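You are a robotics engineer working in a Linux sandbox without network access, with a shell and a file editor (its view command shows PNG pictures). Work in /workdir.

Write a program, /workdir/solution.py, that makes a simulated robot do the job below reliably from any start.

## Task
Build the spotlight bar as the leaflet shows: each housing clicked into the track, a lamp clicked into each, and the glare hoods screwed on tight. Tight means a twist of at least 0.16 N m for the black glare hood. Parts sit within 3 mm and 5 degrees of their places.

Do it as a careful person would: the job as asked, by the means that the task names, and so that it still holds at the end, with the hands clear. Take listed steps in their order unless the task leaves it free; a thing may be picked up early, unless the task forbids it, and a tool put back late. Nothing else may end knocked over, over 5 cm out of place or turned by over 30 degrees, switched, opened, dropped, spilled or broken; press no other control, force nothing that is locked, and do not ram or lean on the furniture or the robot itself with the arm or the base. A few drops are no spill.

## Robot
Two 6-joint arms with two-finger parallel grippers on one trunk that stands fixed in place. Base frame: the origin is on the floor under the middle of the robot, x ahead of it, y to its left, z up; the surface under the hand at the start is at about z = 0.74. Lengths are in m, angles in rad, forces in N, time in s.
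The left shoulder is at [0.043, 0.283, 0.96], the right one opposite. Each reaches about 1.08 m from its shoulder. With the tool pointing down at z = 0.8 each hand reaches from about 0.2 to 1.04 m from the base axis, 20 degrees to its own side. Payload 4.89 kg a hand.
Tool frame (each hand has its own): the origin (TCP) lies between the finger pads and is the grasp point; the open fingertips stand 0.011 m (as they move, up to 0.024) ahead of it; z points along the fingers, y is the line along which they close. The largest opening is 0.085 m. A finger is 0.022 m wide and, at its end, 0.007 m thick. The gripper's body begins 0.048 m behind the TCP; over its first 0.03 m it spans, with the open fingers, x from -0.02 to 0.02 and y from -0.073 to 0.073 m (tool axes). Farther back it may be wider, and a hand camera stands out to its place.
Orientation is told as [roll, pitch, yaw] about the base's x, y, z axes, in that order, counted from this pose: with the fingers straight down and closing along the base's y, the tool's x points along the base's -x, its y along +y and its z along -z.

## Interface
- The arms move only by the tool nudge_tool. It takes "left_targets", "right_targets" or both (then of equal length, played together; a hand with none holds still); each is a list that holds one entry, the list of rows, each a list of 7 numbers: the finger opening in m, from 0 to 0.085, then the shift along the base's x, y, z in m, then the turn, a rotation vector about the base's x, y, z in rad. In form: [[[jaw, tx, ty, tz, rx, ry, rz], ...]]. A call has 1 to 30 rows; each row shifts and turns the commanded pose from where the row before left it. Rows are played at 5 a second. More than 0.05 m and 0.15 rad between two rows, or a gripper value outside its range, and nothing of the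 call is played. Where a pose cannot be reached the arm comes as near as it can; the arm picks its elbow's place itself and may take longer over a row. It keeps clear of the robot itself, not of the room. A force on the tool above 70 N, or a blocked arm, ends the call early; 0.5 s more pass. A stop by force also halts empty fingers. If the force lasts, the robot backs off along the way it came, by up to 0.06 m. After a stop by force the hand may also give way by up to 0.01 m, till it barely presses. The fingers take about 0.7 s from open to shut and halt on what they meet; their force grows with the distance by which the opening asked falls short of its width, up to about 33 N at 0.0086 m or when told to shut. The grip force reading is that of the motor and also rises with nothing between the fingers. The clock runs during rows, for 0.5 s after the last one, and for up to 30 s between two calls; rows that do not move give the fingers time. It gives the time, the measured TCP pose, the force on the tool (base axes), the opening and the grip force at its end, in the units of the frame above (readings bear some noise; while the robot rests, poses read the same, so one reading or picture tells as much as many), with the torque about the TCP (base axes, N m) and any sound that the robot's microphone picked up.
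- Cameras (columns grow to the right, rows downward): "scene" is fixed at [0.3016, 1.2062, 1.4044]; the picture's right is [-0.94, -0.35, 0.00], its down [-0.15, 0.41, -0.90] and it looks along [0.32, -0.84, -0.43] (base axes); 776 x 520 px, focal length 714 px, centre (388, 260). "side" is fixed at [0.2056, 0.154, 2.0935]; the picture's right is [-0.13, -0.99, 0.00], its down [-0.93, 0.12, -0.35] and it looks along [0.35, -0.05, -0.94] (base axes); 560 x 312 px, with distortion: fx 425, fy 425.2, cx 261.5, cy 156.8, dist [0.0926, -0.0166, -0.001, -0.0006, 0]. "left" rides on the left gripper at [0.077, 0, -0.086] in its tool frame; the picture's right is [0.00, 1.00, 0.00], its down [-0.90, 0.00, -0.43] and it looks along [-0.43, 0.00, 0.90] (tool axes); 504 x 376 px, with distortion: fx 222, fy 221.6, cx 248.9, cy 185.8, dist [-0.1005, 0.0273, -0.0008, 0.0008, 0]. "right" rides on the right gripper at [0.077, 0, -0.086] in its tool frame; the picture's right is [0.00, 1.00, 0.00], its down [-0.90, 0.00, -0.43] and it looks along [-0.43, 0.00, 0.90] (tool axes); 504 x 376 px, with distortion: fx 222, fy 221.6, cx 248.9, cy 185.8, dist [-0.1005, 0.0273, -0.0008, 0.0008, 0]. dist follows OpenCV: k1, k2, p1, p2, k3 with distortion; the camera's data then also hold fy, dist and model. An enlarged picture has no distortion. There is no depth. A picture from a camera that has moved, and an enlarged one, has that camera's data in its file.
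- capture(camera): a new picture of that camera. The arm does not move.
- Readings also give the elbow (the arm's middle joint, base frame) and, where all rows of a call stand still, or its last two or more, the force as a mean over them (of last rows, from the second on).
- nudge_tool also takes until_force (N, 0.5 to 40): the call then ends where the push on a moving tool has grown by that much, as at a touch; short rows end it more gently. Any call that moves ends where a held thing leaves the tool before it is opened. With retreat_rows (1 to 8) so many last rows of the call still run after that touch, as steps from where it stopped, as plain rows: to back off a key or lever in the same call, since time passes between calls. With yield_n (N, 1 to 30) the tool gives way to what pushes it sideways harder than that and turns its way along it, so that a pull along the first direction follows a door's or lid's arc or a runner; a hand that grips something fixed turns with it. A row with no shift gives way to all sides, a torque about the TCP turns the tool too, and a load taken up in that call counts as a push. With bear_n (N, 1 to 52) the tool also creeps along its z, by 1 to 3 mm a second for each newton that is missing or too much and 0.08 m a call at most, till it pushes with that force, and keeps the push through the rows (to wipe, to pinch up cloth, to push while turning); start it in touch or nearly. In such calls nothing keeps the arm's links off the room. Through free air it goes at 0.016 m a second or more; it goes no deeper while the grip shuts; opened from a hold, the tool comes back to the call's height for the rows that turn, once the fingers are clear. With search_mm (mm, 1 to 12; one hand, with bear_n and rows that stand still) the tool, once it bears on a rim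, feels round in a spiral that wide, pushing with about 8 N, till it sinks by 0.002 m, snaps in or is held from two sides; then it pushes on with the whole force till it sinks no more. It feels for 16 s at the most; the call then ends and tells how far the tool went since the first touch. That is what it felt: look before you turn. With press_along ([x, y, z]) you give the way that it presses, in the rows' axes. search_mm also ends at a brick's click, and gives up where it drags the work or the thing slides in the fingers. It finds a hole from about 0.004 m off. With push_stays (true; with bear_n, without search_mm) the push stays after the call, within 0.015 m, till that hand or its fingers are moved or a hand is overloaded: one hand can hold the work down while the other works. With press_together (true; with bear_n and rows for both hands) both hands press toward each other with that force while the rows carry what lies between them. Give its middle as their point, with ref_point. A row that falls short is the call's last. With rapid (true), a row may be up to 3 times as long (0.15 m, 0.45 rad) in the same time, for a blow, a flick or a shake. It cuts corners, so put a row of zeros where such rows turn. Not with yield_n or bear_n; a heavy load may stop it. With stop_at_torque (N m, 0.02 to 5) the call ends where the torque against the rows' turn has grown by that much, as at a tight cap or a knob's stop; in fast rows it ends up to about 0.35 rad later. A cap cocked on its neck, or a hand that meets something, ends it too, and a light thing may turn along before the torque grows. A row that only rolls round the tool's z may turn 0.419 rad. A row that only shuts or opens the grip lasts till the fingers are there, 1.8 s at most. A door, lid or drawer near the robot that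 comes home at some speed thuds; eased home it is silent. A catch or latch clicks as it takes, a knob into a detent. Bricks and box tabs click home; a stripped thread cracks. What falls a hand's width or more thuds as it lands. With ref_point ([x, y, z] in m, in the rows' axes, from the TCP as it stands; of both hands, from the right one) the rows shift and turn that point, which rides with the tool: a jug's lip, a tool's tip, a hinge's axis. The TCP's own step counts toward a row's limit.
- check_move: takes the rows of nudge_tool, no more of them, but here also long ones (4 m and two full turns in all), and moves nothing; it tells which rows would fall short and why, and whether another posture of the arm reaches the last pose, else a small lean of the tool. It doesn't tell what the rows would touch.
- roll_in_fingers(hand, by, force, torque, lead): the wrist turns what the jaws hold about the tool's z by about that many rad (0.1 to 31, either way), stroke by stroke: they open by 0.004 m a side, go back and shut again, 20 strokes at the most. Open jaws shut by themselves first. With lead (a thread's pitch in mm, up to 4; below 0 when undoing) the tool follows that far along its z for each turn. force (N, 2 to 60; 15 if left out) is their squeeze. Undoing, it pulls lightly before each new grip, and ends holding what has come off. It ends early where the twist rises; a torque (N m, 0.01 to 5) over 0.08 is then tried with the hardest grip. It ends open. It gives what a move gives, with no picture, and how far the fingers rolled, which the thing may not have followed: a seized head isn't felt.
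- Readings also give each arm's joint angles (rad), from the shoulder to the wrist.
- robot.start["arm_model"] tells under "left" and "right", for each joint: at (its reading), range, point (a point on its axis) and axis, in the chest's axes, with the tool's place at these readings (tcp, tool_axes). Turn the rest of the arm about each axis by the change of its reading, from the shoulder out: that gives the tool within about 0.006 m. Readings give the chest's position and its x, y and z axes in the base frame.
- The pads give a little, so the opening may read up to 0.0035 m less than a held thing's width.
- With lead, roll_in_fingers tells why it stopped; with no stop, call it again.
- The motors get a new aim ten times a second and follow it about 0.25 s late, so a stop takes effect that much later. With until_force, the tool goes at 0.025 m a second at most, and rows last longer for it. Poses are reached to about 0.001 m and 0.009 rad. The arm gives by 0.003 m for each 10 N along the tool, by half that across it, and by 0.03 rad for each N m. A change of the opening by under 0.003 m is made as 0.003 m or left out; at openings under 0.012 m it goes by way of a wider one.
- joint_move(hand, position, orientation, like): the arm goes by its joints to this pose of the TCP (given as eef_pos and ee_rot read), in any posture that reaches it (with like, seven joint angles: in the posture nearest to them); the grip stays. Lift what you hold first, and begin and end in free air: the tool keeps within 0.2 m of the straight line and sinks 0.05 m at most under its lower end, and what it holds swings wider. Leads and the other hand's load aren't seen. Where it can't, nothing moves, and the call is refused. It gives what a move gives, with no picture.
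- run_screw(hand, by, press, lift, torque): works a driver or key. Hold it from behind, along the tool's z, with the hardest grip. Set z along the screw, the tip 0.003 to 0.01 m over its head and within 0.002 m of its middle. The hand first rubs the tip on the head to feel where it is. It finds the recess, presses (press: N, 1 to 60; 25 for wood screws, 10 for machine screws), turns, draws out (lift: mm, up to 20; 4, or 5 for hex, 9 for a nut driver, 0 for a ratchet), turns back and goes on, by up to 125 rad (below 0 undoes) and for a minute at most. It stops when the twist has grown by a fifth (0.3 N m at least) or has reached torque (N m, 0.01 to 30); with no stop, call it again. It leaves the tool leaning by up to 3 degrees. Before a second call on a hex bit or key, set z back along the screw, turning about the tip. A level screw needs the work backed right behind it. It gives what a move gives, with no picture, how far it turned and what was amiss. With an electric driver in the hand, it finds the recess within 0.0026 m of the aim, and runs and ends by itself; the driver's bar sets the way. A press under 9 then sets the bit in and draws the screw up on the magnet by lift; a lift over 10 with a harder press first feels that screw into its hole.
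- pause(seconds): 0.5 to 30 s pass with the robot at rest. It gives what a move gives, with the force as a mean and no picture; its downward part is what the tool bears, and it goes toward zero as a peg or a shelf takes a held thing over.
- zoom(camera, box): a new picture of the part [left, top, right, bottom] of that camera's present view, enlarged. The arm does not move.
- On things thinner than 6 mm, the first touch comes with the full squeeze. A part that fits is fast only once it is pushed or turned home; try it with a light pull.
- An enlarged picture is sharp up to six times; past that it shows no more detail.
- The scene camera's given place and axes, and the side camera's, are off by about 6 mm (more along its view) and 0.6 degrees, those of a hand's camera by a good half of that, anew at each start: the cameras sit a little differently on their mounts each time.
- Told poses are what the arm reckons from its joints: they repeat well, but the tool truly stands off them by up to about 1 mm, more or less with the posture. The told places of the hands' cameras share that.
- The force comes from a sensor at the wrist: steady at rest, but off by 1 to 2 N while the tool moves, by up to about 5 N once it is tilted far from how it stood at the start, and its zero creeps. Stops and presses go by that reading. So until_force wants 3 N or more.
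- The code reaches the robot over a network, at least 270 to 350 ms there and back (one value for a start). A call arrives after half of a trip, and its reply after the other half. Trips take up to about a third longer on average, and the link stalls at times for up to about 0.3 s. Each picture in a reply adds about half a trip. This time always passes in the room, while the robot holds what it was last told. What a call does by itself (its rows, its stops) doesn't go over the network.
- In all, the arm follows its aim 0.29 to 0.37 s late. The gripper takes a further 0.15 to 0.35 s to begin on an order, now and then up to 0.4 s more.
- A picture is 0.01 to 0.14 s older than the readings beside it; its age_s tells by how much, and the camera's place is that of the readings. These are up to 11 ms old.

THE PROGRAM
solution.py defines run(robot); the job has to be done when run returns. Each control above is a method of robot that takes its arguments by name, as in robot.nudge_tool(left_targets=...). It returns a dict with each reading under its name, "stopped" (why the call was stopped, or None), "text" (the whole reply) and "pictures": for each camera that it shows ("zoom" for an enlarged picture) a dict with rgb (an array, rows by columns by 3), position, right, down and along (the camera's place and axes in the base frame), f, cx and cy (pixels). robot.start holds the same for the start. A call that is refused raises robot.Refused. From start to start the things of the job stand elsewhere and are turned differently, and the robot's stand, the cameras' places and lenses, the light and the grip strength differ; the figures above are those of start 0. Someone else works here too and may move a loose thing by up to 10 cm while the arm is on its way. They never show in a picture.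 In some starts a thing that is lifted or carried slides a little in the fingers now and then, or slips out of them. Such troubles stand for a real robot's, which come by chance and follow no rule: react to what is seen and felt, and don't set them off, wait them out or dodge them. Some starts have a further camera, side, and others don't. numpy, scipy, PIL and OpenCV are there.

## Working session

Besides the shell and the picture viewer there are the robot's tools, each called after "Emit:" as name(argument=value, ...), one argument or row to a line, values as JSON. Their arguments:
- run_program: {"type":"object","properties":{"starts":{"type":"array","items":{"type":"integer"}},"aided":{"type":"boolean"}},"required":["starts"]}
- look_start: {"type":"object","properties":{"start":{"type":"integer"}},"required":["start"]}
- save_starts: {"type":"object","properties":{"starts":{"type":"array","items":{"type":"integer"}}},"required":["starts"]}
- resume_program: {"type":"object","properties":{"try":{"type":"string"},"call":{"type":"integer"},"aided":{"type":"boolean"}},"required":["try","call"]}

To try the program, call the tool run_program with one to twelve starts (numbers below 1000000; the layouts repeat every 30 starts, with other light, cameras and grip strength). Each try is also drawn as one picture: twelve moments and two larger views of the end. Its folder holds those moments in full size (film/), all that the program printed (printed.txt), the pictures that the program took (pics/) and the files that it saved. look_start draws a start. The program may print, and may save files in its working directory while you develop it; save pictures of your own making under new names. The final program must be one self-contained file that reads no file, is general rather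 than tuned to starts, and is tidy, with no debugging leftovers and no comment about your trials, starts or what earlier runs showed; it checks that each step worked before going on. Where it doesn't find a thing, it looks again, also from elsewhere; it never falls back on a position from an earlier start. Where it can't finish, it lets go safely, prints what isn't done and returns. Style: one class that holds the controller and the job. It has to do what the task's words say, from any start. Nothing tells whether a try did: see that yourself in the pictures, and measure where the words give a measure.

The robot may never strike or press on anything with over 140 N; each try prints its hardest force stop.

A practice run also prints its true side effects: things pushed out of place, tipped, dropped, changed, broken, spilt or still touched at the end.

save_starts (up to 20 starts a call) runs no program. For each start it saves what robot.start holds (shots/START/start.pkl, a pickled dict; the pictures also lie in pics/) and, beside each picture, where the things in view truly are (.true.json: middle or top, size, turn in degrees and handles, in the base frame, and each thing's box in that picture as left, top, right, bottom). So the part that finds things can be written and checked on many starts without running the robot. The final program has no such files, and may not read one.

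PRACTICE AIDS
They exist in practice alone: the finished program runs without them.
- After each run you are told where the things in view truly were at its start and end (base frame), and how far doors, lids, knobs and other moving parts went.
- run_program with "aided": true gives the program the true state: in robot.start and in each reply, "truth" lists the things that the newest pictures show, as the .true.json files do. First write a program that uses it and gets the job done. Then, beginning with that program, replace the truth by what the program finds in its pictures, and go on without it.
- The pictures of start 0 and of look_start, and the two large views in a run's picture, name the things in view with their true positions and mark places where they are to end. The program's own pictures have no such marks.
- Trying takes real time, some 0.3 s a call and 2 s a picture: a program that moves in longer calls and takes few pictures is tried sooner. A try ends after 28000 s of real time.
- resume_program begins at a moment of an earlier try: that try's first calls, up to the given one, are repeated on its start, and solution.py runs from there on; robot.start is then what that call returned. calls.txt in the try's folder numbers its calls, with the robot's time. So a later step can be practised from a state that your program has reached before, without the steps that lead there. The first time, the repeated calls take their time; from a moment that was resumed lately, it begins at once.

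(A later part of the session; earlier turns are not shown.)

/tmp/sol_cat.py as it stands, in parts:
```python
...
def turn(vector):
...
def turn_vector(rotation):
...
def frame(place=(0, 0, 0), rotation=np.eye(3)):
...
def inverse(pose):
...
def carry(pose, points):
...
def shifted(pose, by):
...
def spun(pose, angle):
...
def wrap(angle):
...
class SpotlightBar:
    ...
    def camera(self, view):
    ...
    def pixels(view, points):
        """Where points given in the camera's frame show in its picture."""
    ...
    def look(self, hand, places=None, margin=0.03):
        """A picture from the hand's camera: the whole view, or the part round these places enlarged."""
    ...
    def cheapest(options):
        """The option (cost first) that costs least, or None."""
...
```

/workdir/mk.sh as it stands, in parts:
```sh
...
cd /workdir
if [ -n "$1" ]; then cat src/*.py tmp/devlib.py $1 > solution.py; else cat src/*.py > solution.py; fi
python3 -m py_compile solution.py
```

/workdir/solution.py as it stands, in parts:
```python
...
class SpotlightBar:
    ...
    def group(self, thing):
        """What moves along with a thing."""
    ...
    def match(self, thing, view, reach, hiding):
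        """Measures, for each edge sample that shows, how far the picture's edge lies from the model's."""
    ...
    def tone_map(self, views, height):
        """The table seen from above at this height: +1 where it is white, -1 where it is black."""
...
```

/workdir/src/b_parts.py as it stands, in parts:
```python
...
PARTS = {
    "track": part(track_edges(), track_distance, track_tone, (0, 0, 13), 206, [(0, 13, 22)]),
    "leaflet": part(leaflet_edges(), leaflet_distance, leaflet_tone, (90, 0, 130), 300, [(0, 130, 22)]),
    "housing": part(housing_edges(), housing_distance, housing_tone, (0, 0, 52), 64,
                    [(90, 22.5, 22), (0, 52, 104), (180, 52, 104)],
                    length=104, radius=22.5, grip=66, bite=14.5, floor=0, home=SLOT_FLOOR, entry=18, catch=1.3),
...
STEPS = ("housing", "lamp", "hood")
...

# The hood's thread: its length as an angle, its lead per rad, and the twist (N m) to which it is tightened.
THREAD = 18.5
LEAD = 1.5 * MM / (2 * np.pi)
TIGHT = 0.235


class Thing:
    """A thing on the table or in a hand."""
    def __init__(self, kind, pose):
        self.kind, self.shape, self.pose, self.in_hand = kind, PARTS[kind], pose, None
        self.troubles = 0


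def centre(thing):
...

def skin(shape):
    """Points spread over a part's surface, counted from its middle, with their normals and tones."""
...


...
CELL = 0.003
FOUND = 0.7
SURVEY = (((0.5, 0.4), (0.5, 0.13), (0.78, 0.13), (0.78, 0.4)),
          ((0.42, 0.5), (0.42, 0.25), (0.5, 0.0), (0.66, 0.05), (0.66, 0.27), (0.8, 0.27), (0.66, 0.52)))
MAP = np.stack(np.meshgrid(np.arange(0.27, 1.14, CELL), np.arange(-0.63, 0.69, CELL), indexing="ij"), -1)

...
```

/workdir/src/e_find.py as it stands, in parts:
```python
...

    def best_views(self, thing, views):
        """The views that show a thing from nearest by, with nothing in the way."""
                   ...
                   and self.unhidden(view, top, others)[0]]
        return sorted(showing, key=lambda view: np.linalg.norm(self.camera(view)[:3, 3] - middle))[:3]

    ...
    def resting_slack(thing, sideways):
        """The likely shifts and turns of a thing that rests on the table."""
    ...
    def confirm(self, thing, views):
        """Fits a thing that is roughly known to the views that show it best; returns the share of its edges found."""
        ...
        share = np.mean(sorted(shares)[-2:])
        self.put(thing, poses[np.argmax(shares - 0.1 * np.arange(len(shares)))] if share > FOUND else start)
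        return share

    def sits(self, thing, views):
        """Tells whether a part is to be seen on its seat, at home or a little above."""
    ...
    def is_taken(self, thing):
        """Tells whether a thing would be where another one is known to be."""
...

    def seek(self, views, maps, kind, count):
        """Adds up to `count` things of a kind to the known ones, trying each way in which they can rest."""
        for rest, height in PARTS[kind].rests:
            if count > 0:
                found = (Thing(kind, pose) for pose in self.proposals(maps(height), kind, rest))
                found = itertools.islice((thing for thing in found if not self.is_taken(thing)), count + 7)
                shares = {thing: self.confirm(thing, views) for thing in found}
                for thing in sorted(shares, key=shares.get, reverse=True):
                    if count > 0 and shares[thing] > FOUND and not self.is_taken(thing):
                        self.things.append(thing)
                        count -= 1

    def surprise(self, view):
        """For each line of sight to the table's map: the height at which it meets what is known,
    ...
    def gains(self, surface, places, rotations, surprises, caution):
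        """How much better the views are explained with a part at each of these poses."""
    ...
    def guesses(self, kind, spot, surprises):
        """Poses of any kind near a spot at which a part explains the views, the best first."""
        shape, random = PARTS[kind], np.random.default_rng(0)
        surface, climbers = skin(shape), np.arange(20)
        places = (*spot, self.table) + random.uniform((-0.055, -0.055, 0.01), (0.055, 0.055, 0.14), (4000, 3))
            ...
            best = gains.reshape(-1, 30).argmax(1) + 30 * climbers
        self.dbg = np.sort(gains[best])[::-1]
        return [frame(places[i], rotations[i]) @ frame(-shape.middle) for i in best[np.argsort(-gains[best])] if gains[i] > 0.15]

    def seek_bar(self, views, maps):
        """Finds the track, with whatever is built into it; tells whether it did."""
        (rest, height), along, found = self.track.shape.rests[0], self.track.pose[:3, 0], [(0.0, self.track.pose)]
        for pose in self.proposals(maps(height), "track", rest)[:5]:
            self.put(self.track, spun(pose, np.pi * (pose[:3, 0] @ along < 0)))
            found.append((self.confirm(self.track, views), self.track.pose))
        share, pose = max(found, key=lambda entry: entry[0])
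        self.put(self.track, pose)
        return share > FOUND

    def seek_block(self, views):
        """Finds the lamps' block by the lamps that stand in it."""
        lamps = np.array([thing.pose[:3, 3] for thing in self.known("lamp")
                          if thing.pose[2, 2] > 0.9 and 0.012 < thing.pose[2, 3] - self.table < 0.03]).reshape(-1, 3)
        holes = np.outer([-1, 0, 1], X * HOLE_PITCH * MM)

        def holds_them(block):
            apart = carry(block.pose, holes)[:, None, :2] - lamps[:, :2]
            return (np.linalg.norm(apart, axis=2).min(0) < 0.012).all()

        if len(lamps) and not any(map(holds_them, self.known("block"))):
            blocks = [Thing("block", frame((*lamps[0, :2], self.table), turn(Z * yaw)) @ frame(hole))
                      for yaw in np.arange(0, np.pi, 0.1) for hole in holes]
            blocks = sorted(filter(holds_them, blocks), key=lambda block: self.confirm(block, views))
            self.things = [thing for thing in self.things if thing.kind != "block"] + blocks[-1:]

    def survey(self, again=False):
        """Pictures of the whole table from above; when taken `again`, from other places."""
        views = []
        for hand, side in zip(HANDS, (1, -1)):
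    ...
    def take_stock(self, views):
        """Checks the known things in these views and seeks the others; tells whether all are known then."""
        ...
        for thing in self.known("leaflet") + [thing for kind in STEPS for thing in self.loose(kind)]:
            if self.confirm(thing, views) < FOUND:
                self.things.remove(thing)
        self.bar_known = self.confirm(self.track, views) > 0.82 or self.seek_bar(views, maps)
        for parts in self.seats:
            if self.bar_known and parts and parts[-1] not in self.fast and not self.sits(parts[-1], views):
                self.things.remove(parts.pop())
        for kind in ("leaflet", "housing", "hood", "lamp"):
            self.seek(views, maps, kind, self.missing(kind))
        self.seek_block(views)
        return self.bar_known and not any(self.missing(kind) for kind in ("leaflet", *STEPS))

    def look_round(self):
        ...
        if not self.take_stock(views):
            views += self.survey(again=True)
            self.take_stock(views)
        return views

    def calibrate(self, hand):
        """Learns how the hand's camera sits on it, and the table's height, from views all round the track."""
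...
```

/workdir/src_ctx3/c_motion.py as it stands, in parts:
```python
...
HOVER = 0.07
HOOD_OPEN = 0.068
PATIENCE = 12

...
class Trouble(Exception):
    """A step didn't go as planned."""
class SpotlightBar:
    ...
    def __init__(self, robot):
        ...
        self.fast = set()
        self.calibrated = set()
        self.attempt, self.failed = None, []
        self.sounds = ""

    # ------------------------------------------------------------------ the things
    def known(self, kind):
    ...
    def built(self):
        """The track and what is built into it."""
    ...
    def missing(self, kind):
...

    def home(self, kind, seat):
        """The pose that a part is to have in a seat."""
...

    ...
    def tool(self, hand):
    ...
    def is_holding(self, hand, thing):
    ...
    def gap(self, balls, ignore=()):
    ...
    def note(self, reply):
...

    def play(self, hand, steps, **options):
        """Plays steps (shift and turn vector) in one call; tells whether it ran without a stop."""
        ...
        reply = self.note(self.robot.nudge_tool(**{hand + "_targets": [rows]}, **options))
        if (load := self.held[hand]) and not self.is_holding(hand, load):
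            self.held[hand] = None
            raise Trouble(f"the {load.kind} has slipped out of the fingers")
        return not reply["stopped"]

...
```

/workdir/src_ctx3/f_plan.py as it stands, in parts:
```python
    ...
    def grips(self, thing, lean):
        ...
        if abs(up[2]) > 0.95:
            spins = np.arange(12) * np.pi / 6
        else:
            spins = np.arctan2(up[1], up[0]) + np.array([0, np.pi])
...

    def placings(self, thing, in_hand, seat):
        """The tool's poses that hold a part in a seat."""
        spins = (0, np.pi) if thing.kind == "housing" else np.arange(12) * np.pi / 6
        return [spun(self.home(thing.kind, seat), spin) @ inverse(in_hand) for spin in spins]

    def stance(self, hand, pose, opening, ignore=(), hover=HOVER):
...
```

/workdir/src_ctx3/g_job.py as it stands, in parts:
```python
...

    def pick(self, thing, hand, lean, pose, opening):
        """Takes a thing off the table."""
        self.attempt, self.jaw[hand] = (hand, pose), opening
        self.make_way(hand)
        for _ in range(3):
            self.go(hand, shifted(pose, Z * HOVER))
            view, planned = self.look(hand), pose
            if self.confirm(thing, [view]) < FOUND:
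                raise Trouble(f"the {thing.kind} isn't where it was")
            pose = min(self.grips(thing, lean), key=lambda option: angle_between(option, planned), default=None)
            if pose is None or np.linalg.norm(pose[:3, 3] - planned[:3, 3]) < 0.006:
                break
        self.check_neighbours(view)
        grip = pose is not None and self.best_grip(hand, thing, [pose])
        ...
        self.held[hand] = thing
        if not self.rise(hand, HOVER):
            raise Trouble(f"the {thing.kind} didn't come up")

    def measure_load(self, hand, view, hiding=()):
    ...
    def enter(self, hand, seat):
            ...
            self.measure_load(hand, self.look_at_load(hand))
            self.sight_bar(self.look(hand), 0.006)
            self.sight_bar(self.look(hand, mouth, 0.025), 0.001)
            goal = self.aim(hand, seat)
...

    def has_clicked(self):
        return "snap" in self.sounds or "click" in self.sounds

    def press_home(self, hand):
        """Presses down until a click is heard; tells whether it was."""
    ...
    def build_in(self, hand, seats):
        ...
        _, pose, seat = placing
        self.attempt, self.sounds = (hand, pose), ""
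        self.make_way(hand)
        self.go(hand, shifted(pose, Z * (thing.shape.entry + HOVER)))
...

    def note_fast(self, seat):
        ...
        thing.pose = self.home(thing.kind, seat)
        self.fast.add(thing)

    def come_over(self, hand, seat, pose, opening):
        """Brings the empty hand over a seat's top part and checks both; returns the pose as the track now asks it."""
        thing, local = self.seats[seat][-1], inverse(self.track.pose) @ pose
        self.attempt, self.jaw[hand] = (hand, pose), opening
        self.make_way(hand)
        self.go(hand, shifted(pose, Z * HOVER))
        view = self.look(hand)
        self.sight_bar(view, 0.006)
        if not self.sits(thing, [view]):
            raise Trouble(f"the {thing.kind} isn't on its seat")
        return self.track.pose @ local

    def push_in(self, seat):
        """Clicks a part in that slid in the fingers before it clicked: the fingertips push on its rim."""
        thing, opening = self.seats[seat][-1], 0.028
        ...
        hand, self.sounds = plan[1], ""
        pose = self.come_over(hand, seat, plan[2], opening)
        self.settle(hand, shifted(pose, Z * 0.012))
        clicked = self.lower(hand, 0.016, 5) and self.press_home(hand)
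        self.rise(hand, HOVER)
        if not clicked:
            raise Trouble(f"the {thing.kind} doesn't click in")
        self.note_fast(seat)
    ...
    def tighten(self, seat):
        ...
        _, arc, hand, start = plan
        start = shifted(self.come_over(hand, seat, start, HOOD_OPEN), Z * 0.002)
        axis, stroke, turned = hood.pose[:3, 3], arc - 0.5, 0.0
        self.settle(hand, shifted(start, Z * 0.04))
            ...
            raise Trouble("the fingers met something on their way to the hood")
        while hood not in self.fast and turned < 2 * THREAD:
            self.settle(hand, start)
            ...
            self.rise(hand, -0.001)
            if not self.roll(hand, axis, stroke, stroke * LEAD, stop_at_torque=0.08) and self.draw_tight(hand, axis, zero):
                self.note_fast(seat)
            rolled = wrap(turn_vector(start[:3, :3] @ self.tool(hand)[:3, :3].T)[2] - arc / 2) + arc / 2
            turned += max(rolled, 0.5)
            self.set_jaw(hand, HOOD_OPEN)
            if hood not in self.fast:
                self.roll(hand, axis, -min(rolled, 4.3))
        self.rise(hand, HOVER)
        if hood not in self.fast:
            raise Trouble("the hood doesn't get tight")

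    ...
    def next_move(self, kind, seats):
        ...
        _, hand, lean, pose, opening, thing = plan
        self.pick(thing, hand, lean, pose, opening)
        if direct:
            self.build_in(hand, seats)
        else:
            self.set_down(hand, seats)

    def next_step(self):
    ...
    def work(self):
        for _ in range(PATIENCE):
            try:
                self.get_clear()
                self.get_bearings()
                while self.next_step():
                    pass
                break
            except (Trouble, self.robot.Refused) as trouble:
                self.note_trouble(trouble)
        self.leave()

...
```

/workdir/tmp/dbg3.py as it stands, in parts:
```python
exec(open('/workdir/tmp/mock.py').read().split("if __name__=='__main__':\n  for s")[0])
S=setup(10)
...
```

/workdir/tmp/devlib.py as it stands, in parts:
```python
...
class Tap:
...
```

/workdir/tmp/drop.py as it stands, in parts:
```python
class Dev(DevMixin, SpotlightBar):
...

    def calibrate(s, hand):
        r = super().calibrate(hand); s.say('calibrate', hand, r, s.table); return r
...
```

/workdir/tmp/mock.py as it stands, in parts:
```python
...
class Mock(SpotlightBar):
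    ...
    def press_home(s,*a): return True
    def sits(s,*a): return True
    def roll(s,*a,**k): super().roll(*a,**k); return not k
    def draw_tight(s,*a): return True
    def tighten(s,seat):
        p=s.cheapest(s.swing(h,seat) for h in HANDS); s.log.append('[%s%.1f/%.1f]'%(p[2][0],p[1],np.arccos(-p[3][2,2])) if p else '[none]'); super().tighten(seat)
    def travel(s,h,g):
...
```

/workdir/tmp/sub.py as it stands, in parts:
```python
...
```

View /workdir/tmp/m.png

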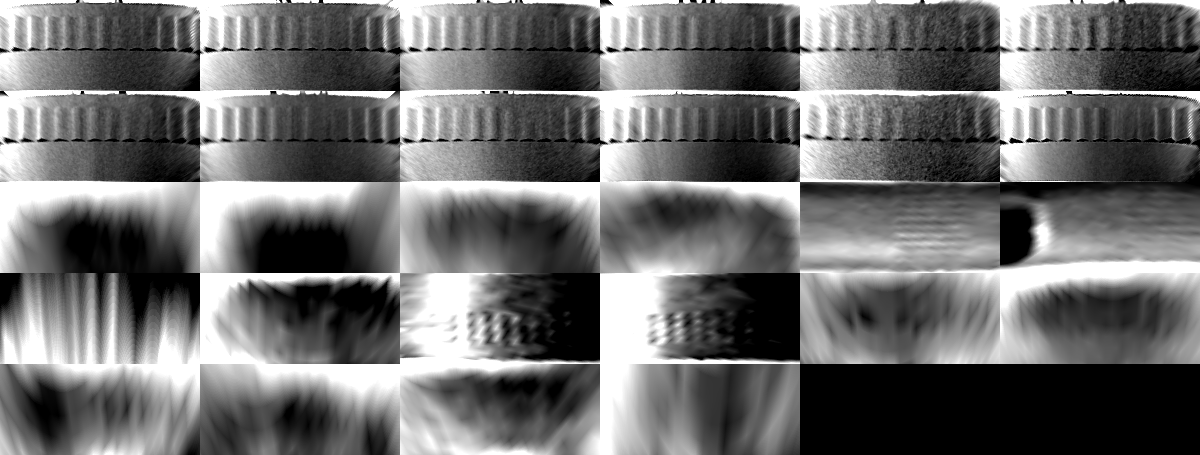

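```bash
cd /workdir && cat > tmp/e1.py <<'EOF'
exec(open('/workdir/tmp/sub.py').read())
sub('src/b_parts.py',
('''# The hood's thread: its length as an angle, its lead per rad, and the twist (N m) to which it is tightened.
THREAD = 18.5
''','''# The hood's thread: its length as an angle, its lead per rad, the twist (N m) to which it is tightened,
# and the number of ribs round it.
THREAD = 18.5
'''),
('''TIGHT = 0.235
''','''TIGHT = 0.235
RIBS = 36
'''),
('''def skin(shape):''','''def tipped(thing, vector):
    """A thing's pose once it is turned about its middle by a vector in its own frame."""
    return thing.pose @ frame(thing.shape.middle, turn(vector)) @ frame(-thing.shape.middle)


def skin(shape):'''),
('''FOUND = 0.7
''','''FOUND = 0.7
LIKELY = 0.6
SPOTS = np.array(sorted(itertools.product(np.arange(-4, 5) * 0.09, repeat=2), key=np.linalg.norm))
'''))
sub('src/c_motion.py',
('''        self.calibrated = set()
''','''        self.calibrated = set()
        self.last_seen = {}
        self.random = np.random.default_rng(0)
'''),
('''    def home(self, kind, seat):''','''    def forget(self, thing):
        """Strikes a thing off the known ones and notes where to begin looking for it."""
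        self.things.remove(thing)
        self.last_seen[thing.kind] = centre(thing)[:2]

    def home(self, kind, seat):'''),
('''        if (load := self.held[hand]) and not self.is_holding(hand, load):
            self.held[hand] = None
''','''        if (load := self.held[hand]) and not self.is_holding(hand, load) and not self.has_clicked():
            self.held[hand], self.last_seen[load.kind] = None, self.tool(hand)[:2, 3]
'''),
('''    def play(self, hand''','''    def has_clicked(self):
        return "snap" in self.sounds or "click" in self.sounds

    def play(self, hand'''),
("PATIENCE = 12","PATIENCE = 6"))
sub('src/e_find.py',
("def best_views(self, thing, views):","def best_views(self, thing, views, count=3):"),
("- middle))[:3]","- middle))[:count]"),
("if share > FOUND else start)","if share > LIKELY else start)"),
("if not self.is_taken(thing)), count + 7)","if not self.is_taken(thing)), count + 20)"),
("        shape, random = PARTS[kind], np.random.default_rng(0)\n","        shape, random = PARTS[kind], self.random\n"),
('''        self.dbg = np.sort(gains[best])[::-1]
        return [frame(places[i], rotations[i]) @ frame(-shape.middle) for i in best[np.argsort(-gains[best])] if gains[i] > 0.15]
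''','''        return [frame(places[i], rotations[i]) @ frame(-shape.middle)
                for i in best[np.argsort(-gains[best])] if gains[i] > 0.12]

    def seek_fallen(self, views, kind, spots):
        """Seeks the missing parts of a kind in any pose, at these spots round where one was last seen."""
        if not (self.missing(kind) and kind in self.last_seen and self.calibrated):
            return
        surprises, shares = {id(view): self.surprise(view) for view in views}, {}
        for spot in spots + self.last_seen[kind]:
            near = self.best_views(Thing(kind, frame((*spot, self.table))), views, 5)
            for pose in self.guesses(kind, spot, [surprises[id(view)] for view in near])[:8] if near[1:] else ():
                thing = Thing(kind, pose)
                if (showing := self.best_views(thing, views, 4))[1:]:
                    shares[thing] = self.fit([thing], showing, (0.004, 0.005, 0.15, 0.15), (8, 5, 3, 2, 1.5, 1), self.things)
        for thing in sorted(shares, key=shares.get, reverse=True):
            if (self.missing(kind) and shares[thing] > LIKELY
                    and all(np.linalg.norm(centre(other) - centre(thing)) > 0.022 for other in self.known(kind))):
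                self.add_fallen(thing)

    def add_fallen(self, thing):
        """Notes a part that is found again; one that has dropped straight into a seat is left there."""
        if thing.kind == "hood" and thing.pose[2, 2] < 0:
            thing.pose = tipped(thing, X * np.pi)
        self.things.append(thing)
        for seat, parts in enumerate(self.seats):
            home = self.home(thing.kind, seat)
            if (len(parts) == STEPS.index(thing.kind) and self.fast.issuperset(parts) and thing.pose[2, 2] > 0.997
                    and np.linalg.norm(thing.pose[:3, 3] - home[:3, 3] - Z * thing.shape.catch) < 0.0035):
                thing.pose = shifted(home, Z * thing.shape.catch)
                parts.append(thing)
'''),
('''            if self.confirm(thing, views) < FOUND:
                self.things.remove(thing)
''','''            if self.confirm(thing, views) < FOUND:
                self.forget(thing)
'''),
("                self.things.remove(parts.pop())\n","                self.forget(parts.pop())\n"),
('''        for kind in ("leaflet", "housing", "hood", "lamp"):
            self.seek(views, maps, kind, self.missing(kind))
        self.seek_block(views)
''','''        self.seek(views, maps, "leaflet")
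        for kind in ("housing", "hood", "lamp"):
            self.seek_fallen(views, kind, SPOTS[:9])
            self.seek(views, maps, kind)
        self.seek_block(views)
'''),
('''    def seek(self, views, maps, kind, count):
        """Adds up to `count` things of a kind to the known ones, trying each way in which they can rest."""
        for rest, height in PARTS[kind].rests:
            if count > 0:
''','''    def seek(self, views, maps, kind):
        """Seeks the missing things of a kind all over the table, trying each way in which they can rest."""
        for rest, height in PARTS[kind].rests:
            if self.missing(kind):
'''),
("count + 20)","20 if kind in STEPS else 8)"),
('''                    if count > 0 and shares[thing] > FOUND and not self.is_taken(thing):
                        self.things.append(thing)
                        count -= 1
''','''                    if self.missing(kind) and shares[thing] > FOUND and not self.is_taken(thing):
                        self.things.append(thing)
'''),
('''            views += self.survey(again=True)
            self.take_stock(views)
''','''            views += self.survey(again=True)
            self.take_stock(views)
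            for kind in STEPS:
                self.seek_fallen(views, kind, SPOTS[:49])
'''))
sub('src/g_job.py',
('''    def has_clicked(self):
        return "snap" in self.sounds or "click" in self.sounds

''',''),
('''    def pick(self, thing, hand, lean, pose, opening):
        """Takes a thing off the table."""
        self.attempt, self.jaw[hand] = (hand, pose), opening
''','''    def ribs(self, hood, view):
        """How plainly a view shows the ribs that run round a hood's threaded end."""
        to_camera = inverse(self.camera(view)) @ hood.pose
        eye = inverse(to_camera)[:3, 3]
        angles = np.arctan2(eye[1], eye[0]) + np.linspace(-0.9, 0.9, 180)
        ring = hood.shape.radius * np.c_[np.cos(angles), np.sin(angles), 0 * angles]
        grid = self.pixels(view, carry(to_camera, ring + np.linspace(0.009, 0.019, 21)[:, None, None] * Z))
        shades = cv2.remap(np.log(view.image.mean(2) + 5), *np.float32(grid).transpose(2, 0, 1), cv2.INTER_LINEAR).mean(0)
        shades = np.clip(shades - ndimage.median_filter(shades, 35), -0.05, 0.05)
        return abs(np.mean(shades * np.hanning(180) * np.exp(1j * RIBS * angles)))

    def find_threaded_end(self, hand, hood):
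        """Finds out by its ribs which way a hood points; tells whether that is as it was thought."""
        view, options = self.look(hand, centre(hood), 0.05), []
        up = hood.pose[2, :3]
        turns = [up * np.pi / 2 * quarters for quarters in range(4)] if abs(up[2]) < 0.3 else [0 * X, np.pi * X]
        for probe in [Thing("hood", tipped(hood, vector)) for vector in turns]:
            share = self.fit([probe], [view], self.resting_slack(probe, 0.006), (8, 5, 3, 2, 1), self.things + [hood])
            options.append((-share - 200 * self.ribs(probe, view) - 0.3 * (not options), probe.pose))
        start, hood.pose = hood.pose, self.cheapest(options)[1]
        return start[:3, 2] @ hood.pose[:3, 2] > 0.7

    def pick(self, thing, hand, lean, pose, opening):
        """Takes a thing up; tells whether it did, which it doesn't if the thing points another way."""
        self.attempt, self.jaw[hand], self.sounds = (hand, pose), opening, ""
'''),
('''            view, planned = self.look(hand), pose
            if self.confirm(thing, [view]) < FOUND:
                raise''','''            view, planned = self.look(hand), pose
            if thing.kind == "hood" and thing.troubles < 2 and not self.find_threaded_end(hand, thing):
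                thing.troubles += 1
                return False
            if self.confirm(thing, [view]) < LIKELY:
                self.forget(thing)
                raise'''),
('''        if not self.rise(hand, HOVER):
            raise Trouble(f"the {thing.kind} didn't come up")
''','''        thing.troubles = 0
        if not (self.slide(hand, shifted(self.tool(hand), Z * 0.02), 0.005, until_force=10) and self.rise(hand, HOVER - 0.02)):
            self.let_go(hand)
            raise Trouble(f"the {thing.kind} didn't come up")
        return True
'''),
('''        self.pick(thing, hand, lean, pose, opening)
        if direct:
            self.build_in(hand, seats)
        else:
            self.set_down(hand, seats)
''','''        if self.pick(thing, hand, lean, pose, opening):
            (self.build_in if direct else self.set_down)(hand, seats)
'''),
('''        for _ in range(PATIENCE):
            try:
                self.get_clear()
                self.get_bearings()
                while self.next_step():
                    pass
                break
            except (Trouble, self.robot.Refused) as trouble:
                self.note_trouble(trouble)
''','''        setbacks = []
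        while setbacks.count(len(self.fast)) < PATIENCE:
            try:
                self.get_clear()
                self.get_bearings()
                for _ in range(30):
                    if not self.next_step():
                        return self.leave()
                raise Trouble("the work doesn't get on")
            except (Trouble, self.robot.Refused) as trouble:
                self.note_trouble(trouble)
                setbacks.append(len(self.fast))
'''))
EOF
python3 tmp/e1.py; cat > tmp/o7.py <<'EOF'
exec(open("/workdir/tmp/fl.py").read())
class V(Off):
    def fit(s,*a,**k): s.sh=getattr(s,'sh',{}); r=super().fit(*a,**k); s.sh[a[0][0]]=r; return r
for r in map(int,sys.argv[1:]):
    S=ck(r,'end'); S.__class__=V; T=end_truth(S); print('==',r); t0=time.time(); old=set(S.things); S.last_seen={}; S.random=np.random.default_rng(0)
    views=S.views[:8]
    for kind,plan,pose in S.drops:
        S.last_seen[kind]=carry(pose,PARTS[kind].middle)[:2]; t0=time.time(); before=set(S.things); S.sh={}
        S.seek_fallen(views,kind,SPOTS[:9]); new=[t for t in S.things if t not in before]
        rest=sorted((round(v,2) for t,v in S.sh.items() if all(np.linalg.norm(centre(t)-centre(o))>0.022 for o in S.known(kind))),reverse=True)[:2]
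        print(' ',kind,plan,f'{time.time()-t0:.0f}s',len(S.sh),[(cmp(T,t),round(float(S.sh[t]),2),t in S.built()) for t in new],'rest',*rest)
    print('  missing',[S.missing(k) for k in STEPS],[(KINDS[t['name']],t['tilt'],round(t['centre'][2]-.74,3)) for t in T if KINDS[t['name']] in STEPS and all(np.linalg.norm(centre(o)-t['centre'])>0.01 for o in S.things)])
    S.views=None; S.checkpoint(f'fall{r}'); os.rename(f'ck_fall{r}.pkl',f'tmp/ck_fall{r}.pkl')
EOF
python3 tmp/o7.py 122 129 132 136 > tmp/a.txt & python3 tmp/o7.py 138 139 147 125; wait; cat tmp/a.txt
```

```text
== 138
  lamp None 28s 71 [] rest 0.36 0.34
  hood seat 26s 64 [('d=[1, -1, 1] tilt 0/0', 0.93, True), ('d=[0, 0, 1] tilt 2/0', 0.83, False)] rest 0.42 0.42
  hood seat 19s 0 [] rest
  hood seat 22s 0 [] rest
  missing [0, 2, 1] [('lamp', 73, 0.04), ('lamp', 42, 0.031), ('hood', 90, -0.716)]
== 139
  housing seat 0s 0 [] rest
  housing seat 0s 0 [] rest
  lamp way 26s 67 [('d=[0, 0, -1] tilt 1/0', 0.72, False)] rest 0.45 0.36
  lamp way 21s 51 [] rest 0.33 0.3
  lamp pick 15s 41 [] rest 0.31 0.31
  hood way 0s 0 [] rest
  hood way 0s 0 [] rest
  missing [0, 1, 0] [('housing', 0, 0.061), ('lamp', 180, 0.023)]
== 147
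  lamp seat 19s 45 [('d=[0, 1, 0] tilt 2/2', 0.75, False), ('d=[0, 0, -1] tilt 15/16', 0.71, False)] rest 0.54 0.48
  lamp seat 20s 40 [('d=[0, 0, 0] tilt 0/0', 0.77, True)] rest 0.37 0.32
  lamp seat 0s 0 [] rest
  hood way 27s 64 [('d=[1, 0, -1] tilt 2/0', 0.89, False), ('d=[2, -1, -2] tilt 3/0', 0.83, False)] rest 0.41 0.4
  hood pick 23s 25 [('d=[1, 0, -1] tilt 1/0', 0.9, False)] rest 0.19
  hood way 0s 0 [] rest
  missing [1, 0, 0] [('housing', 74, 0.024)]
== 125
  housing seat 28s 72 [('[0.701 0.076 0.769] tilt 99', 0.91, False)] rest 0.3 0.26
  housing seat 21s 45 [('[ 0.556 -0.114  0.762] tilt 90', 0.86, False), ('[ 0.674 -0.052  0.8  ] tilt 0', 0.85, True)] rest 0.36 0.35
  housing way 0s 0 [] rest
  lamp way 19s 35 [] rest 0.59 0.48
  lamp way 18s 38 [('[ 0.679 -0.176  0.77 ] tilt 2', 0.79, False)] rest 0.31 0.3
  lamp way 13s 15 [] rest 0.2 0.15
  hood way 21s 41 [('[0.604 0.106 0.762] tilt 90', 0.9, False), ('[ 0.547 -0.136  0.753] tilt 71', 0.68, False)] rest 0.43 0.37
  hood way 26s 59 [('[0.553 0.207 0.76 ] tilt 2', 1.0, False)] rest 0.57 0.49
  hood way 0s 0 [] rest
  missing [0, 2, 0] []
== 122
  lamp seat 28s 47 [('d=[-1, 0, -1] tilt 5/6', 0.78, False), ('d=[-1, 0, 1] tilt 0/0', 0.75, True)] rest 0.45 0.44
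  lamp seat 20s 45 [('d=[-2, 0, 1] tilt 0/0', 0.78, True)] rest 0.64 0.6
  lamp seat 0s 0 [] rest
  hood way 33s 55 [('d=[0, 0, -3] tilt 1/0', 0.92, False)] rest 0.56 0.52
  hood pick 24s 40 [('d=[0, 0, -2] tilt 1/0', 0.87, False)] rest 0.38 0.3
  hood way 24s 35 [('d=[0, -1, 0] tilt 89/90', 0.91, False)] rest 0.21 0.16
  missing [0, 0, 0] []
== 129
  hood seat 22s 56 [('d=[0, 1, 1] tilt 0/0', 1.0, True), ('d=[0, 0, 1] tilt 0/0', 0.9, True)] rest 0.23 0.15
  hood seat 23s 32 [('d=[-1, 0, 1] tilt 0/0', 0.85, True)] rest
  hood seat 0s 0 [] rest
  missing [0, 0, 0] []
== 132
  housing seat 25s 71 [('d=[-1, 0, -1] tilt 15/15', 0.85, False), ('d=[0, -1, 1] tilt 85/85', 0.82, False), ('d=[-1, 0, 0] tilt 75/75', 0.76, False)] rest 0.49 0.47
  housing seat 0s 0 [] rest
  lamp way 15s 45 [('d=[-1, 0, 1] tilt 64/73', 0.75, False), ('d=[0, 0, 0] tilt 65/73', 0.74, False)] rest 0.33 0.3
  lamp way 21s 46 [('d=[-1, 0, 0] tilt 68/73', 0.6, False)] rest 0.38 0.34
  lamp way 0s 0 [] rest
  hood way 24s 41 [] rest 0.53 0.5
  hood way 24s 58 [('d=[0, -1, -2] tilt 2/0', 0.9, False)] rest 0.44 0.37
  missing [0, 0, 0] []
== 136
  housing seat 26s 55 [('d=[1, -1, 2] tilt 90/90', 0.8, False), ('d=[1, -1, 1] tilt 12/12', 0.8, False)] rest 0.32 0.32
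  housing seat 17s 29 [('d=[0, 0, 2] tilt 0/0', 0.76, False)] rest 0.39 0.39
  housing seat 0s 0 [] rest
  lamp way 14s 23 [] rest 0.35 0.31
  lamp way 12s 1 [] rest 0.21
  lamp pick 14s 29 [] rest 0.27 0.21
  hood way 25s 48 [('d=[0, -1, 1] tilt 90/90', 0.96, False), ('d=[-1, -1, 1] tilt 2/0', 0.82, False)] rest 0.38 0.37
  hood way 18s 25 [('d=[0, -1, 0] tilt 2/0', 0.98, False)] rest
  hood way 0s 0 [] rest
  missing [0, 3, 0] [('lamp', 0, 0.023), ('lamp', 1, 0.042), ('lamp', 0, 0.023)]
```

```bash
cd /workdir && grep -ho "heard[^']*" runs/020_*/tap.txt runs/019_*/tap.txt | sort | uniq -c; cat > tmp/e1.py <<'EOF'
exec(open('/workdir/tmp/sub.py').read())
sub('src/c_motion.py',
(" and not self.has_clicked():\n            self.held[hand], self",":\n            self.held[hand], self"))
sub('src/b_parts.py',("        self.troubles = 0\n","        self.troubles, self.turned = 0, 0.0\n"))
sub('src/e_find.py',
("def seek_fallen(self, views, kind, spots):","def seek_fallen(self, views, kind, spots, needed):"),
("shares[thing] > LIKELY\n","shares[thing] > needed\n"),
("self.seek_fallen(views, kind, SPOTS[:9])","self.seek_fallen(views, kind, SPOTS[:9], FOUND)"),
("self.seek_fallen(views, kind, SPOTS[:49])","self.seek_fallen(views, kind, SPOTS[:49], LIKELY)"),
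('''                parts.append(thing)
''','''                parts.append(thing)
                if thing.kind != "hood" and self.has_clicked():
                    self.note_fast(seat)
'''),
("            if self.confirm(thing, views) < FOUND:\n                self.forget","            if self.confirm(thing, views) < LIKELY:\n                self.forget"),
("0.012 < thing.pose[2, 3] - self.table < 0.03]","0.015 < thing.pose[2, 3] - self.table < 0.023]"),
('''            self.things = [thing for thing in self.things if thing.kind != "block"] + blocks[-1:]''',
'''            self.things = [thing for thing in self.things if thing.kind != "block"] + (blocks[-1:] or self.known("block"))'''))
sub('src/f_plan.py',
('''            spins = np.arange(12) * np.pi / 6
        else:''','''            spins = np.arange(0, 12, 3 if thing.kind == "housing" else 1) * np.pi / 6
        else:'''),
('''        """The tool's poses that hold a part in a seat."""
        spins = (0, np.pi) if thing.kind == "housing" else np.arange(12) * np.pi / 6
        return [spun(self.home(thing.kind, seat), spin) @ inverse(in_hand) for spin in spins]
''','''        """The tool's poses that hold a part in a seat; none while something else lies in it."""
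        home, shape = self.home(thing.kind, seat), thing.shape
        balls = np.c_[carry(home, np.outer([0.15, 0.5, 0.85], Z * shape.length)), np.full(3, shape.radius)]
        if self.gap(balls, [thing, *self.built()]) < 0.004:
            return []
        spins = (0, np.pi) if thing.kind == "housing" else np.arange(12) * np.pi / 6
        return [spun(home, spin) @ inverse(in_hand) for spin in spins]
'''))
sub('src/g_job.py',
('''        if not (self.slide(hand, shifted(self.tool(hand), Z * 0.02), 0.005, until_force=10) and self.rise(hand, HOVER - 0.02)):
            self.let_go(hand)
''','''        if not self.rise(hand, HOVER):
'''),
('''        self.attempt, self.sounds = (hand, pose), ""
''','''        self.attempt = hand, pose
'''),
('''        self.fast.add(thing)
''','''        self.fast.add(thing)
        self.sounds = ""
'''),
('''    def come_over(self, hand, seat, pose, opening):
        """Brings the empty hand over a seat's top part and checks both; returns the pose as the track now asks it."""
        thing, local = self.seats[seat][-1], inverse(self.track.pose) @ pose
''','''    def come_over(self, hand, pose, opening):
        """Brings the empty hand over a pose at the bar and sights the bar; returns the pose as it now asks it."""
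        local = inverse(self.track.pose) @ pose
'''),
('''        view = self.look(hand)
        self.sight_bar(view, 0.006)
        if not self.sits(thing, [view]):
            raise Trouble(f"the {thing.kind} isn't on its seat")
''','''        self.sight_bar(self.look(hand), 0.006)
'''),
('''        """Clicks a part in that slid in the fingers before it clicked: the fingertips push on its rim."""''',
'''        """Pushes a part that lies in its seat home by its rim. If it lies flush and doesn't click
        under the hardest push, it has clicked already."""'''),
('''        pose = self.come_over(hand, seat, plan[2], opening)
        self.settle(hand, shifted(pose, Z * 0.012))
        clicked = self.lower(hand, 0.016, 5) and self.press_home(hand)
        self.rise(hand, HOVER)
        if not clicked:
            raise''','''        pose = self.come_over(hand, plan[2], opening)
        self.settle(hand, shifted(pose, Z * 0.02))
        touched = self.lower(hand, 0.026, 5)
        flush = self.tool(hand)[2, 3] < pose[2, 3] + 0.001
        is_home = touched and (self.press_home(hand) or flush)
        self.rise(hand, HOVER)
        if not is_home:
            self.seats[seat].pop()
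            raise'''),
("self.come_over(hand, seat, start, HOOD_OPEN)","self.come_over(hand, start, HOOD_OPEN)"),
("axis, stroke, turned = hood.pose[:3, 3], arc - 0.5, 0.0","axis, stroke = hood.pose[:3, 3], arc - 0.5"),
("while hood not in self.fast and turned < 2 * THREAD:","while hood not in self.fast and hood.turned < 2 * THREAD:"),
('''            if not self.roll(hand, axis, stroke, stroke * LEAD, stop_at_torque=0.08) and self.draw_tight(hand, axis, zero):
                self.note_fast(seat)
            rolled = wrap(turn_vector(start[:3, :3] @ self.tool(hand)[:3, :3].T)[2] - arc / 2) + arc / 2
            turned += max(rolled, 0.5)
            self.set_jaw(hand, HOOD_OPEN)
            if hood not in self.fast:
                self.roll(hand, axis, -min(rolled, 4.3))
        self.rise(hand, HOVER)
        if hood not in self.fast:
            raise''','''            tight = not self.roll(hand, axis, stroke, stroke * LEAD, stop_at_torque=0.08) and self.draw_tight(hand, axis, zero)
            rolled = wrap(turn_vector(start[:3, :3] @ self.tool(hand)[:3, :3].T)[2] - arc / 2) + arc / 2
            if tight and hood.turned + rolled < 0.5 * THREAD:
                self.roll(hand, axis, -min(rolled, 4.3), -rolled * LEAD)
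                raise Trouble("the hood jams before it is down")
            hood.turned += max(rolled, 0.5)
            self.set_jaw(hand, HOOD_OPEN)
            if tight:
                self.note_fast(seat)
            else:
                self.roll(hand, axis, -min(rolled, 4.3))
        self.rise(hand, HOVER)
        if hood not in self.fast:
            self.seats[seat].pop().turned = 0.0
            raise'''))
sub('tmp/devlib.py',
("    def calibrate(s, hand):","""    def add_fallen(s, thing):
        super().add_fallen(thing); s.say('fallen', thing.kind, centre(thing), 'tilt', round(np.degrees(np.arccos(np.clip(thing.pose[2, 2], -1, 1)))), thing in s.built(), thing in s.fast)

    def ribs(s, hood, view):
        r = super().ribs(hood, view); s.say('ribs', round(200 * r, 2), round(s.share, 2)); return r

    def calibrate(s, hand):"""))
open('tmp/sab.py','w').write('''

class Sab(Dev):
    """drops parts on purpose"""
    def pick(s, thing, *a):
        s.fuse = None
        r = super().pick(thing, *a)
        if r and s.quota[thing.kind] > 0 and s.rng.random() < 0.75:
            s.fuse = s.rng.choice([0, 0, 0, 1, 1, 2, 3])
        return r

    def play(s, hand, steps, **o):
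        th = s.held[hand]
        if th and getattr(s, 'fuse', None) is not None:
            s.fuse -= 1
            if s.fuse < 0:
                s.fuse = None; s.quota[th.kind] -= 1
                if 'bear_n' not in o: super().play(hand, steps[:s.rng.integers(len(steps) // 3, len(steps)) + 1], **o)
                print('DROP', th.kind, s.robot.n, (s.tool(hand) @ th.in_hand)[:3, 3].round(3))
                j = s.jaw[hand]; z = [0.0] * 6
                s.note(s.robot.nudge_tool(**{hand + '_targets': [[[2 * th.shape.radius + 0.004] + z] * 4]}))
                s.note(s.robot.nudge_tool(**{hand + '_targets': [[[2 * th.shape.radius + 0.004, 0, 0, 0.02, 0, 0, 0]] * 2]}))
                s.jaw[hand] = 2 * th.shape.radius + 0.012
                return super().play(hand, np.zeros((1, 6)))
        return super().play(hand, steps, **o)


def run(robot):
    import io, contextlib
    buf = io.StringIO(); t0 = time.time()
    S = Sab(Tap(robot)); S.rng = np.random.default_rng(int(robot.start['pictures']['left']['rgb'].sum())); S.quota = dict(QUOTA)
    try:
        with contextlib.redirect_stdout(buf): S.work()
    finally:
        open('log.txt', 'w').write(buf.getvalue())
        L = buf.getvalue().splitlines()
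        print('fast', len(S.fast), 'calls', S.robot.n, 'real', round(time.time() - t0), '|', ' | '.join(l.replace('Looking again, since ', '').replace(' has slipped out of the fingers', '!') for l in L if not l.startswith('[') or 'PUSH' in l or 'DOWN' in l or 'fallen' in l))


QUOTA = {'housing': 2, 'lamp': 3, 'hood': 3}
''')
sub('tmp/mock.py',("    def sits(s,*a): return True\n","    def find_threaded_end(s,*a): return True\n"),
("def roll(s,*a,**k): super().roll(*a,**k); return not k","def roll(s,*a,**k):\n        super().roll(*a,**k)\n        for t in s.known('hood'): t.turned=10*(t in s.built())\n        return not k"))
EOF
python3 tmp/e1.py; ./mk.sh tmp/sab.py; python3 tmp/mock.py 0 10 & python3 tmp/mock.py 3 17; wait
```

```text
     60 heard: snap
     32 heard: thud
      1 heard: thud, thud
      1 heard: thud, thud, thud, thudTraceback (most recent call last):
  File "/workdir/tmp/e1.py", line 103, in <module>
    sub('tmp/devlib.py',
    ~~~^^^^^^^^^^^^^^^^^
    ("    def calibrate(s, hand):","""    def add_fallen(s, thing):
    ^^^^^^^^^^^^^^^^^^^^^^^^^^^^^^^^^^^^^^^^^^^^^^^^^^^^^^^^^^^^^^^
    ...<4 lines>...
    
    
        def calibrate(s, hand):"""))
        ^^^^^^^^^^^^^^^^^^^^^^^^^^^^
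  File "<string>", line 4, in sub
AssertionError: ('tmp/devlib.py', '    def calibrate(s, hand):', 0)
cat: tmp/sab.py: No such file or directory
Traceback (most recent call last):
  File "/workdir/tmp/mock.py", line 52, in <module>
    while S.next_step(): assert len(S.log)<60
          ~~~~~~~~~~~^^
  File "/tmp/sol_cat.py", line 1571, in next_step
    self.next_move(kind, seats)
    ~~~~~~~~~~~~~~^^^^^^^^^^^^^
  File "/tmp/sol_cat.py", line 1557, in next_move
    if self.pick(thing, hand, lean, pose, opening):
       ~~~~~~~~~^^^^^^^^^^^^^^^^^^^^^^^^^^^^^^^^^^
  File "/workdir/tmp/mock.py", line 27, in pick
    s.log.append(f'{th.kind[:3]}:{h[0]}{lean:.1f}{"n" if op<2*th.shape.radius+0.01 else ""}'); return super().pick(th,h,lean,pose,op)
                                                                                                      ~~~~~~~~~~~~^^^^^^^^^^^^^^^^^^^
  File "/tmp/sol_cat.py", line 1289, in pick
    if thing.kind == "hood" and thing.troubles < 2 and not self.find_threaded_end(hand, thing):
                                                           ~~~~~~~~~~~~~~~~~~~~~~^^^^^^^^^^^^^
  File "/tmp/sol_cat.py", line 1278, in find_threaded_end
    options.append((-share - 200 * self.ribs(probe, view) - 0.3 * (not options), probe.pose))
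                                   ~~~~~~~~~^^^^^^^^^^^^^
  File "/tmp/sol_cat.py", line 1262, in ribs
    to_camera = inverse(self.camera(view)) @ hood.pose
                        ~~~~~~~~~~~^^^^^^
  File "/tmp/sol_cat.py", line 683, in camera
    return view.tool @ self.mount[view.hand]
                                  ^^^^^^^^^
AttributeError: 'types.SimpleNamespace' object has no attribute 'hand'
Traceback (most recent call last):
  File "/workdir/tmp/mock.py", line 52, in <module>
    while S.next_step(): assert len(S.log)<60
          ~~~~~~~~~~~^^
  File "/tmp/sol_cat.py", line 1571, in next_step
    self.next_move(kind, seats)
    ~~~~~~~~~~~~~~^^^^^^^^^^^^^
  File "/tmp/sol_cat.py", line 1557, in next_move
    if self.pick(thing, hand, lean, pose, opening):
       ~~~~~~~~~^^^^^^^^^^^^^^^^^^^^^^^^^^^^^^^^^^
  File "/workdir/tmp/mock.py", line 27, in pick
    s.log.append(f'{th.kind[:3]}:{h[0]}{lean:.1f}{"n" if op<2*th.shape.radius+0.01 else ""}'); return super().pick(th,h,lean,pose,op)
                                                                                                      ~~~~~~~~~~~~^^^^^^^^^^^^^^^^^^^
  File "/tmp/sol_cat.py", line 1289, in pick
    if thing.kind == "hood" and thing.troubles < 2 and not self.find_threaded_end(hand, thing):
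                                                           ~~~~~~~~~~~~~~~~~~~~~~^^^^^^^^^^^^^
  File "/tmp/sol_cat.py", line 1278, in find_threaded_end
    options.append((-share - 200 * self.ribs(probe, view) - 0.3 * (not options), probe.pose))
                                   ~~~~~~~~~^^^^^^^^^^^^^
  File "/tmp/sol_cat.py", line 1262, in ribs
    to_camera = inverse(self.camera(view)) @ hood.pose
                        ~~~~~~~~~~~^^^^^^
  File "/tmp/sol_cat.py", line 683, in camera
    return view.tool @ self.mount[view.hand]
                                  ^^^^^^^^^
AttributeError: 'types.SimpleNamespace' object has no attribute 'hand'
```

```bash
cd /workdir && python3 - <<'EOF'
s=open('tmp/e1.py').read()
s="exec(open('/workdir/tmp/sub.py').read())\n"+s[s.index("sub('tmp/devlib.py',"):].replace("tmp/devlib.py","tmp/dev1.py")
exec(s)
EOF
cat > mk.sh <<'EOF'
#!/bin/sh
# mk.sh [tail-files]: build solution.py from src (plus the development harness and tails)
cd /workdir
if [ -n "$1" ]; then cat src/*.py tmp/devlib.py "$@" > solution.py; else cat src/*.py > solution.py; fi
python3 -m py_compile solution.py
EOF
./mk.sh tmp/dev1.py tmp/sab.py; grep -c snap runs/020_*/tap.txt; grep snap runs/020_*/tap.txt | grep -v bear_n | cut -c1-200; python3 tmp/mock.py 0 10 & python3 tmp/mock.py 3 17; wait
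cat > tmp/o12.py <<'EOF'
exec(open("/workdir/tmp/fl.py").read())
# flat search on start 136 and rib test on hover pictures
S=ck(136,'end'); S.last_seen={}; S.random=np.random.default_rng(0); T=end_truth(S); t0=time.time()
V=S.views[:8]; S.seek(V,functools.cache(lambda h:S.tone_map(V,h)),'lamp'); print([cmp(T,t) for t in S.known('lamp')],time.time()-t0)
for d in sorted(glob.glob('/workdir/runs/019_*'))[1:5]:
    for n in [int(m.group(1)) for l in open(d+'/log.txt') if (m:=re.match(r'\[(\d+)\] load hood',l))][:2]:
        S=ck(d,f'v{n}'); v=S.last_view; S.measure_load(v.hand,v); th=S.held[v.hand]
        print(round(200*S.ribs(th,v),2),round(200*S.ribs(Thing('hood',tipped(th,X*np.pi)),v),2))
EOF
python3 tmp/o12.py
```

```text
runs/020_start122/tap.txt:2
runs/020_start125/tap.txt:0
runs/020_start129/tap.txt:6
runs/020_start132/tap.txt:0
runs/020_start136/tap.txt:0
runs/020_start138/tap.txt:3
runs/020_start139/tap.txt:0
runs/020_start147/tap.txt:2
0 [0, 3, 3, 3, 1] ok 13s 146 57 1382 cal5 cal5 hou:l0.8 hou:l0.8 hou:l0.9 lam:r0.0 lam:l0.0 lam:r0.0 hoo:l0.0 [l4.5/0.0] hoo:l0.0 [l4.5/0.0] hoo:r0.0 [l4.5/0.0]
3 [1, 3, 3, 3, 1] ok 13s 153 58 1317 cal5 cal5 hou:l0.8 hou:l0.8 hou:l1.6 DOWN hou:l0.8 lam:r0.0 lam:r0.0 lam:r0.0 hoo:l0.0 [r4.5/0.0] hoo:r0.0 [l4.5/0.0] hoo:l0.0 [l4.5/0.0]
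10 [0, 3, 3, 3, 1] ok 11s 144 56 1276 cal5 cal4 hou:r0.8 hou:l0.8 hou:l0.8 lam:r0.0 lam:r0.0 lam:r0.3 hoo:r0.0 [r4.5/0.0] hoo:r0.0 [r4.5/0.0] hoo:l0.3 [l2.1/0.4]
17 [1, 3, 3, 3, 1] ok 14s 157 58 1406 cal5 cal5 hou:r0.8 hou:l0.8 hou:l1.6 DOWN hou:l0.8 lam:r0.0 lam:r0.0 lam:r0.0 hoo:l0.0 [l4.5/0.0] hoo:l0.0 [r4.5/0.0] hoo:l0.0 [r4.5/0.0]
['d=[-1, 0, 1] tilt 0/1', 'd=[0, 1, 1] tilt 0/0', 'd=[0, 0, 1] tilt 0/0'] 7.30114221572876
1.68 0.04
1.65 0.06
1.81 0.04
1.48 0.03
2.02 0.19
1.88 0.06
1.82 0.1
1.18 0.01
```

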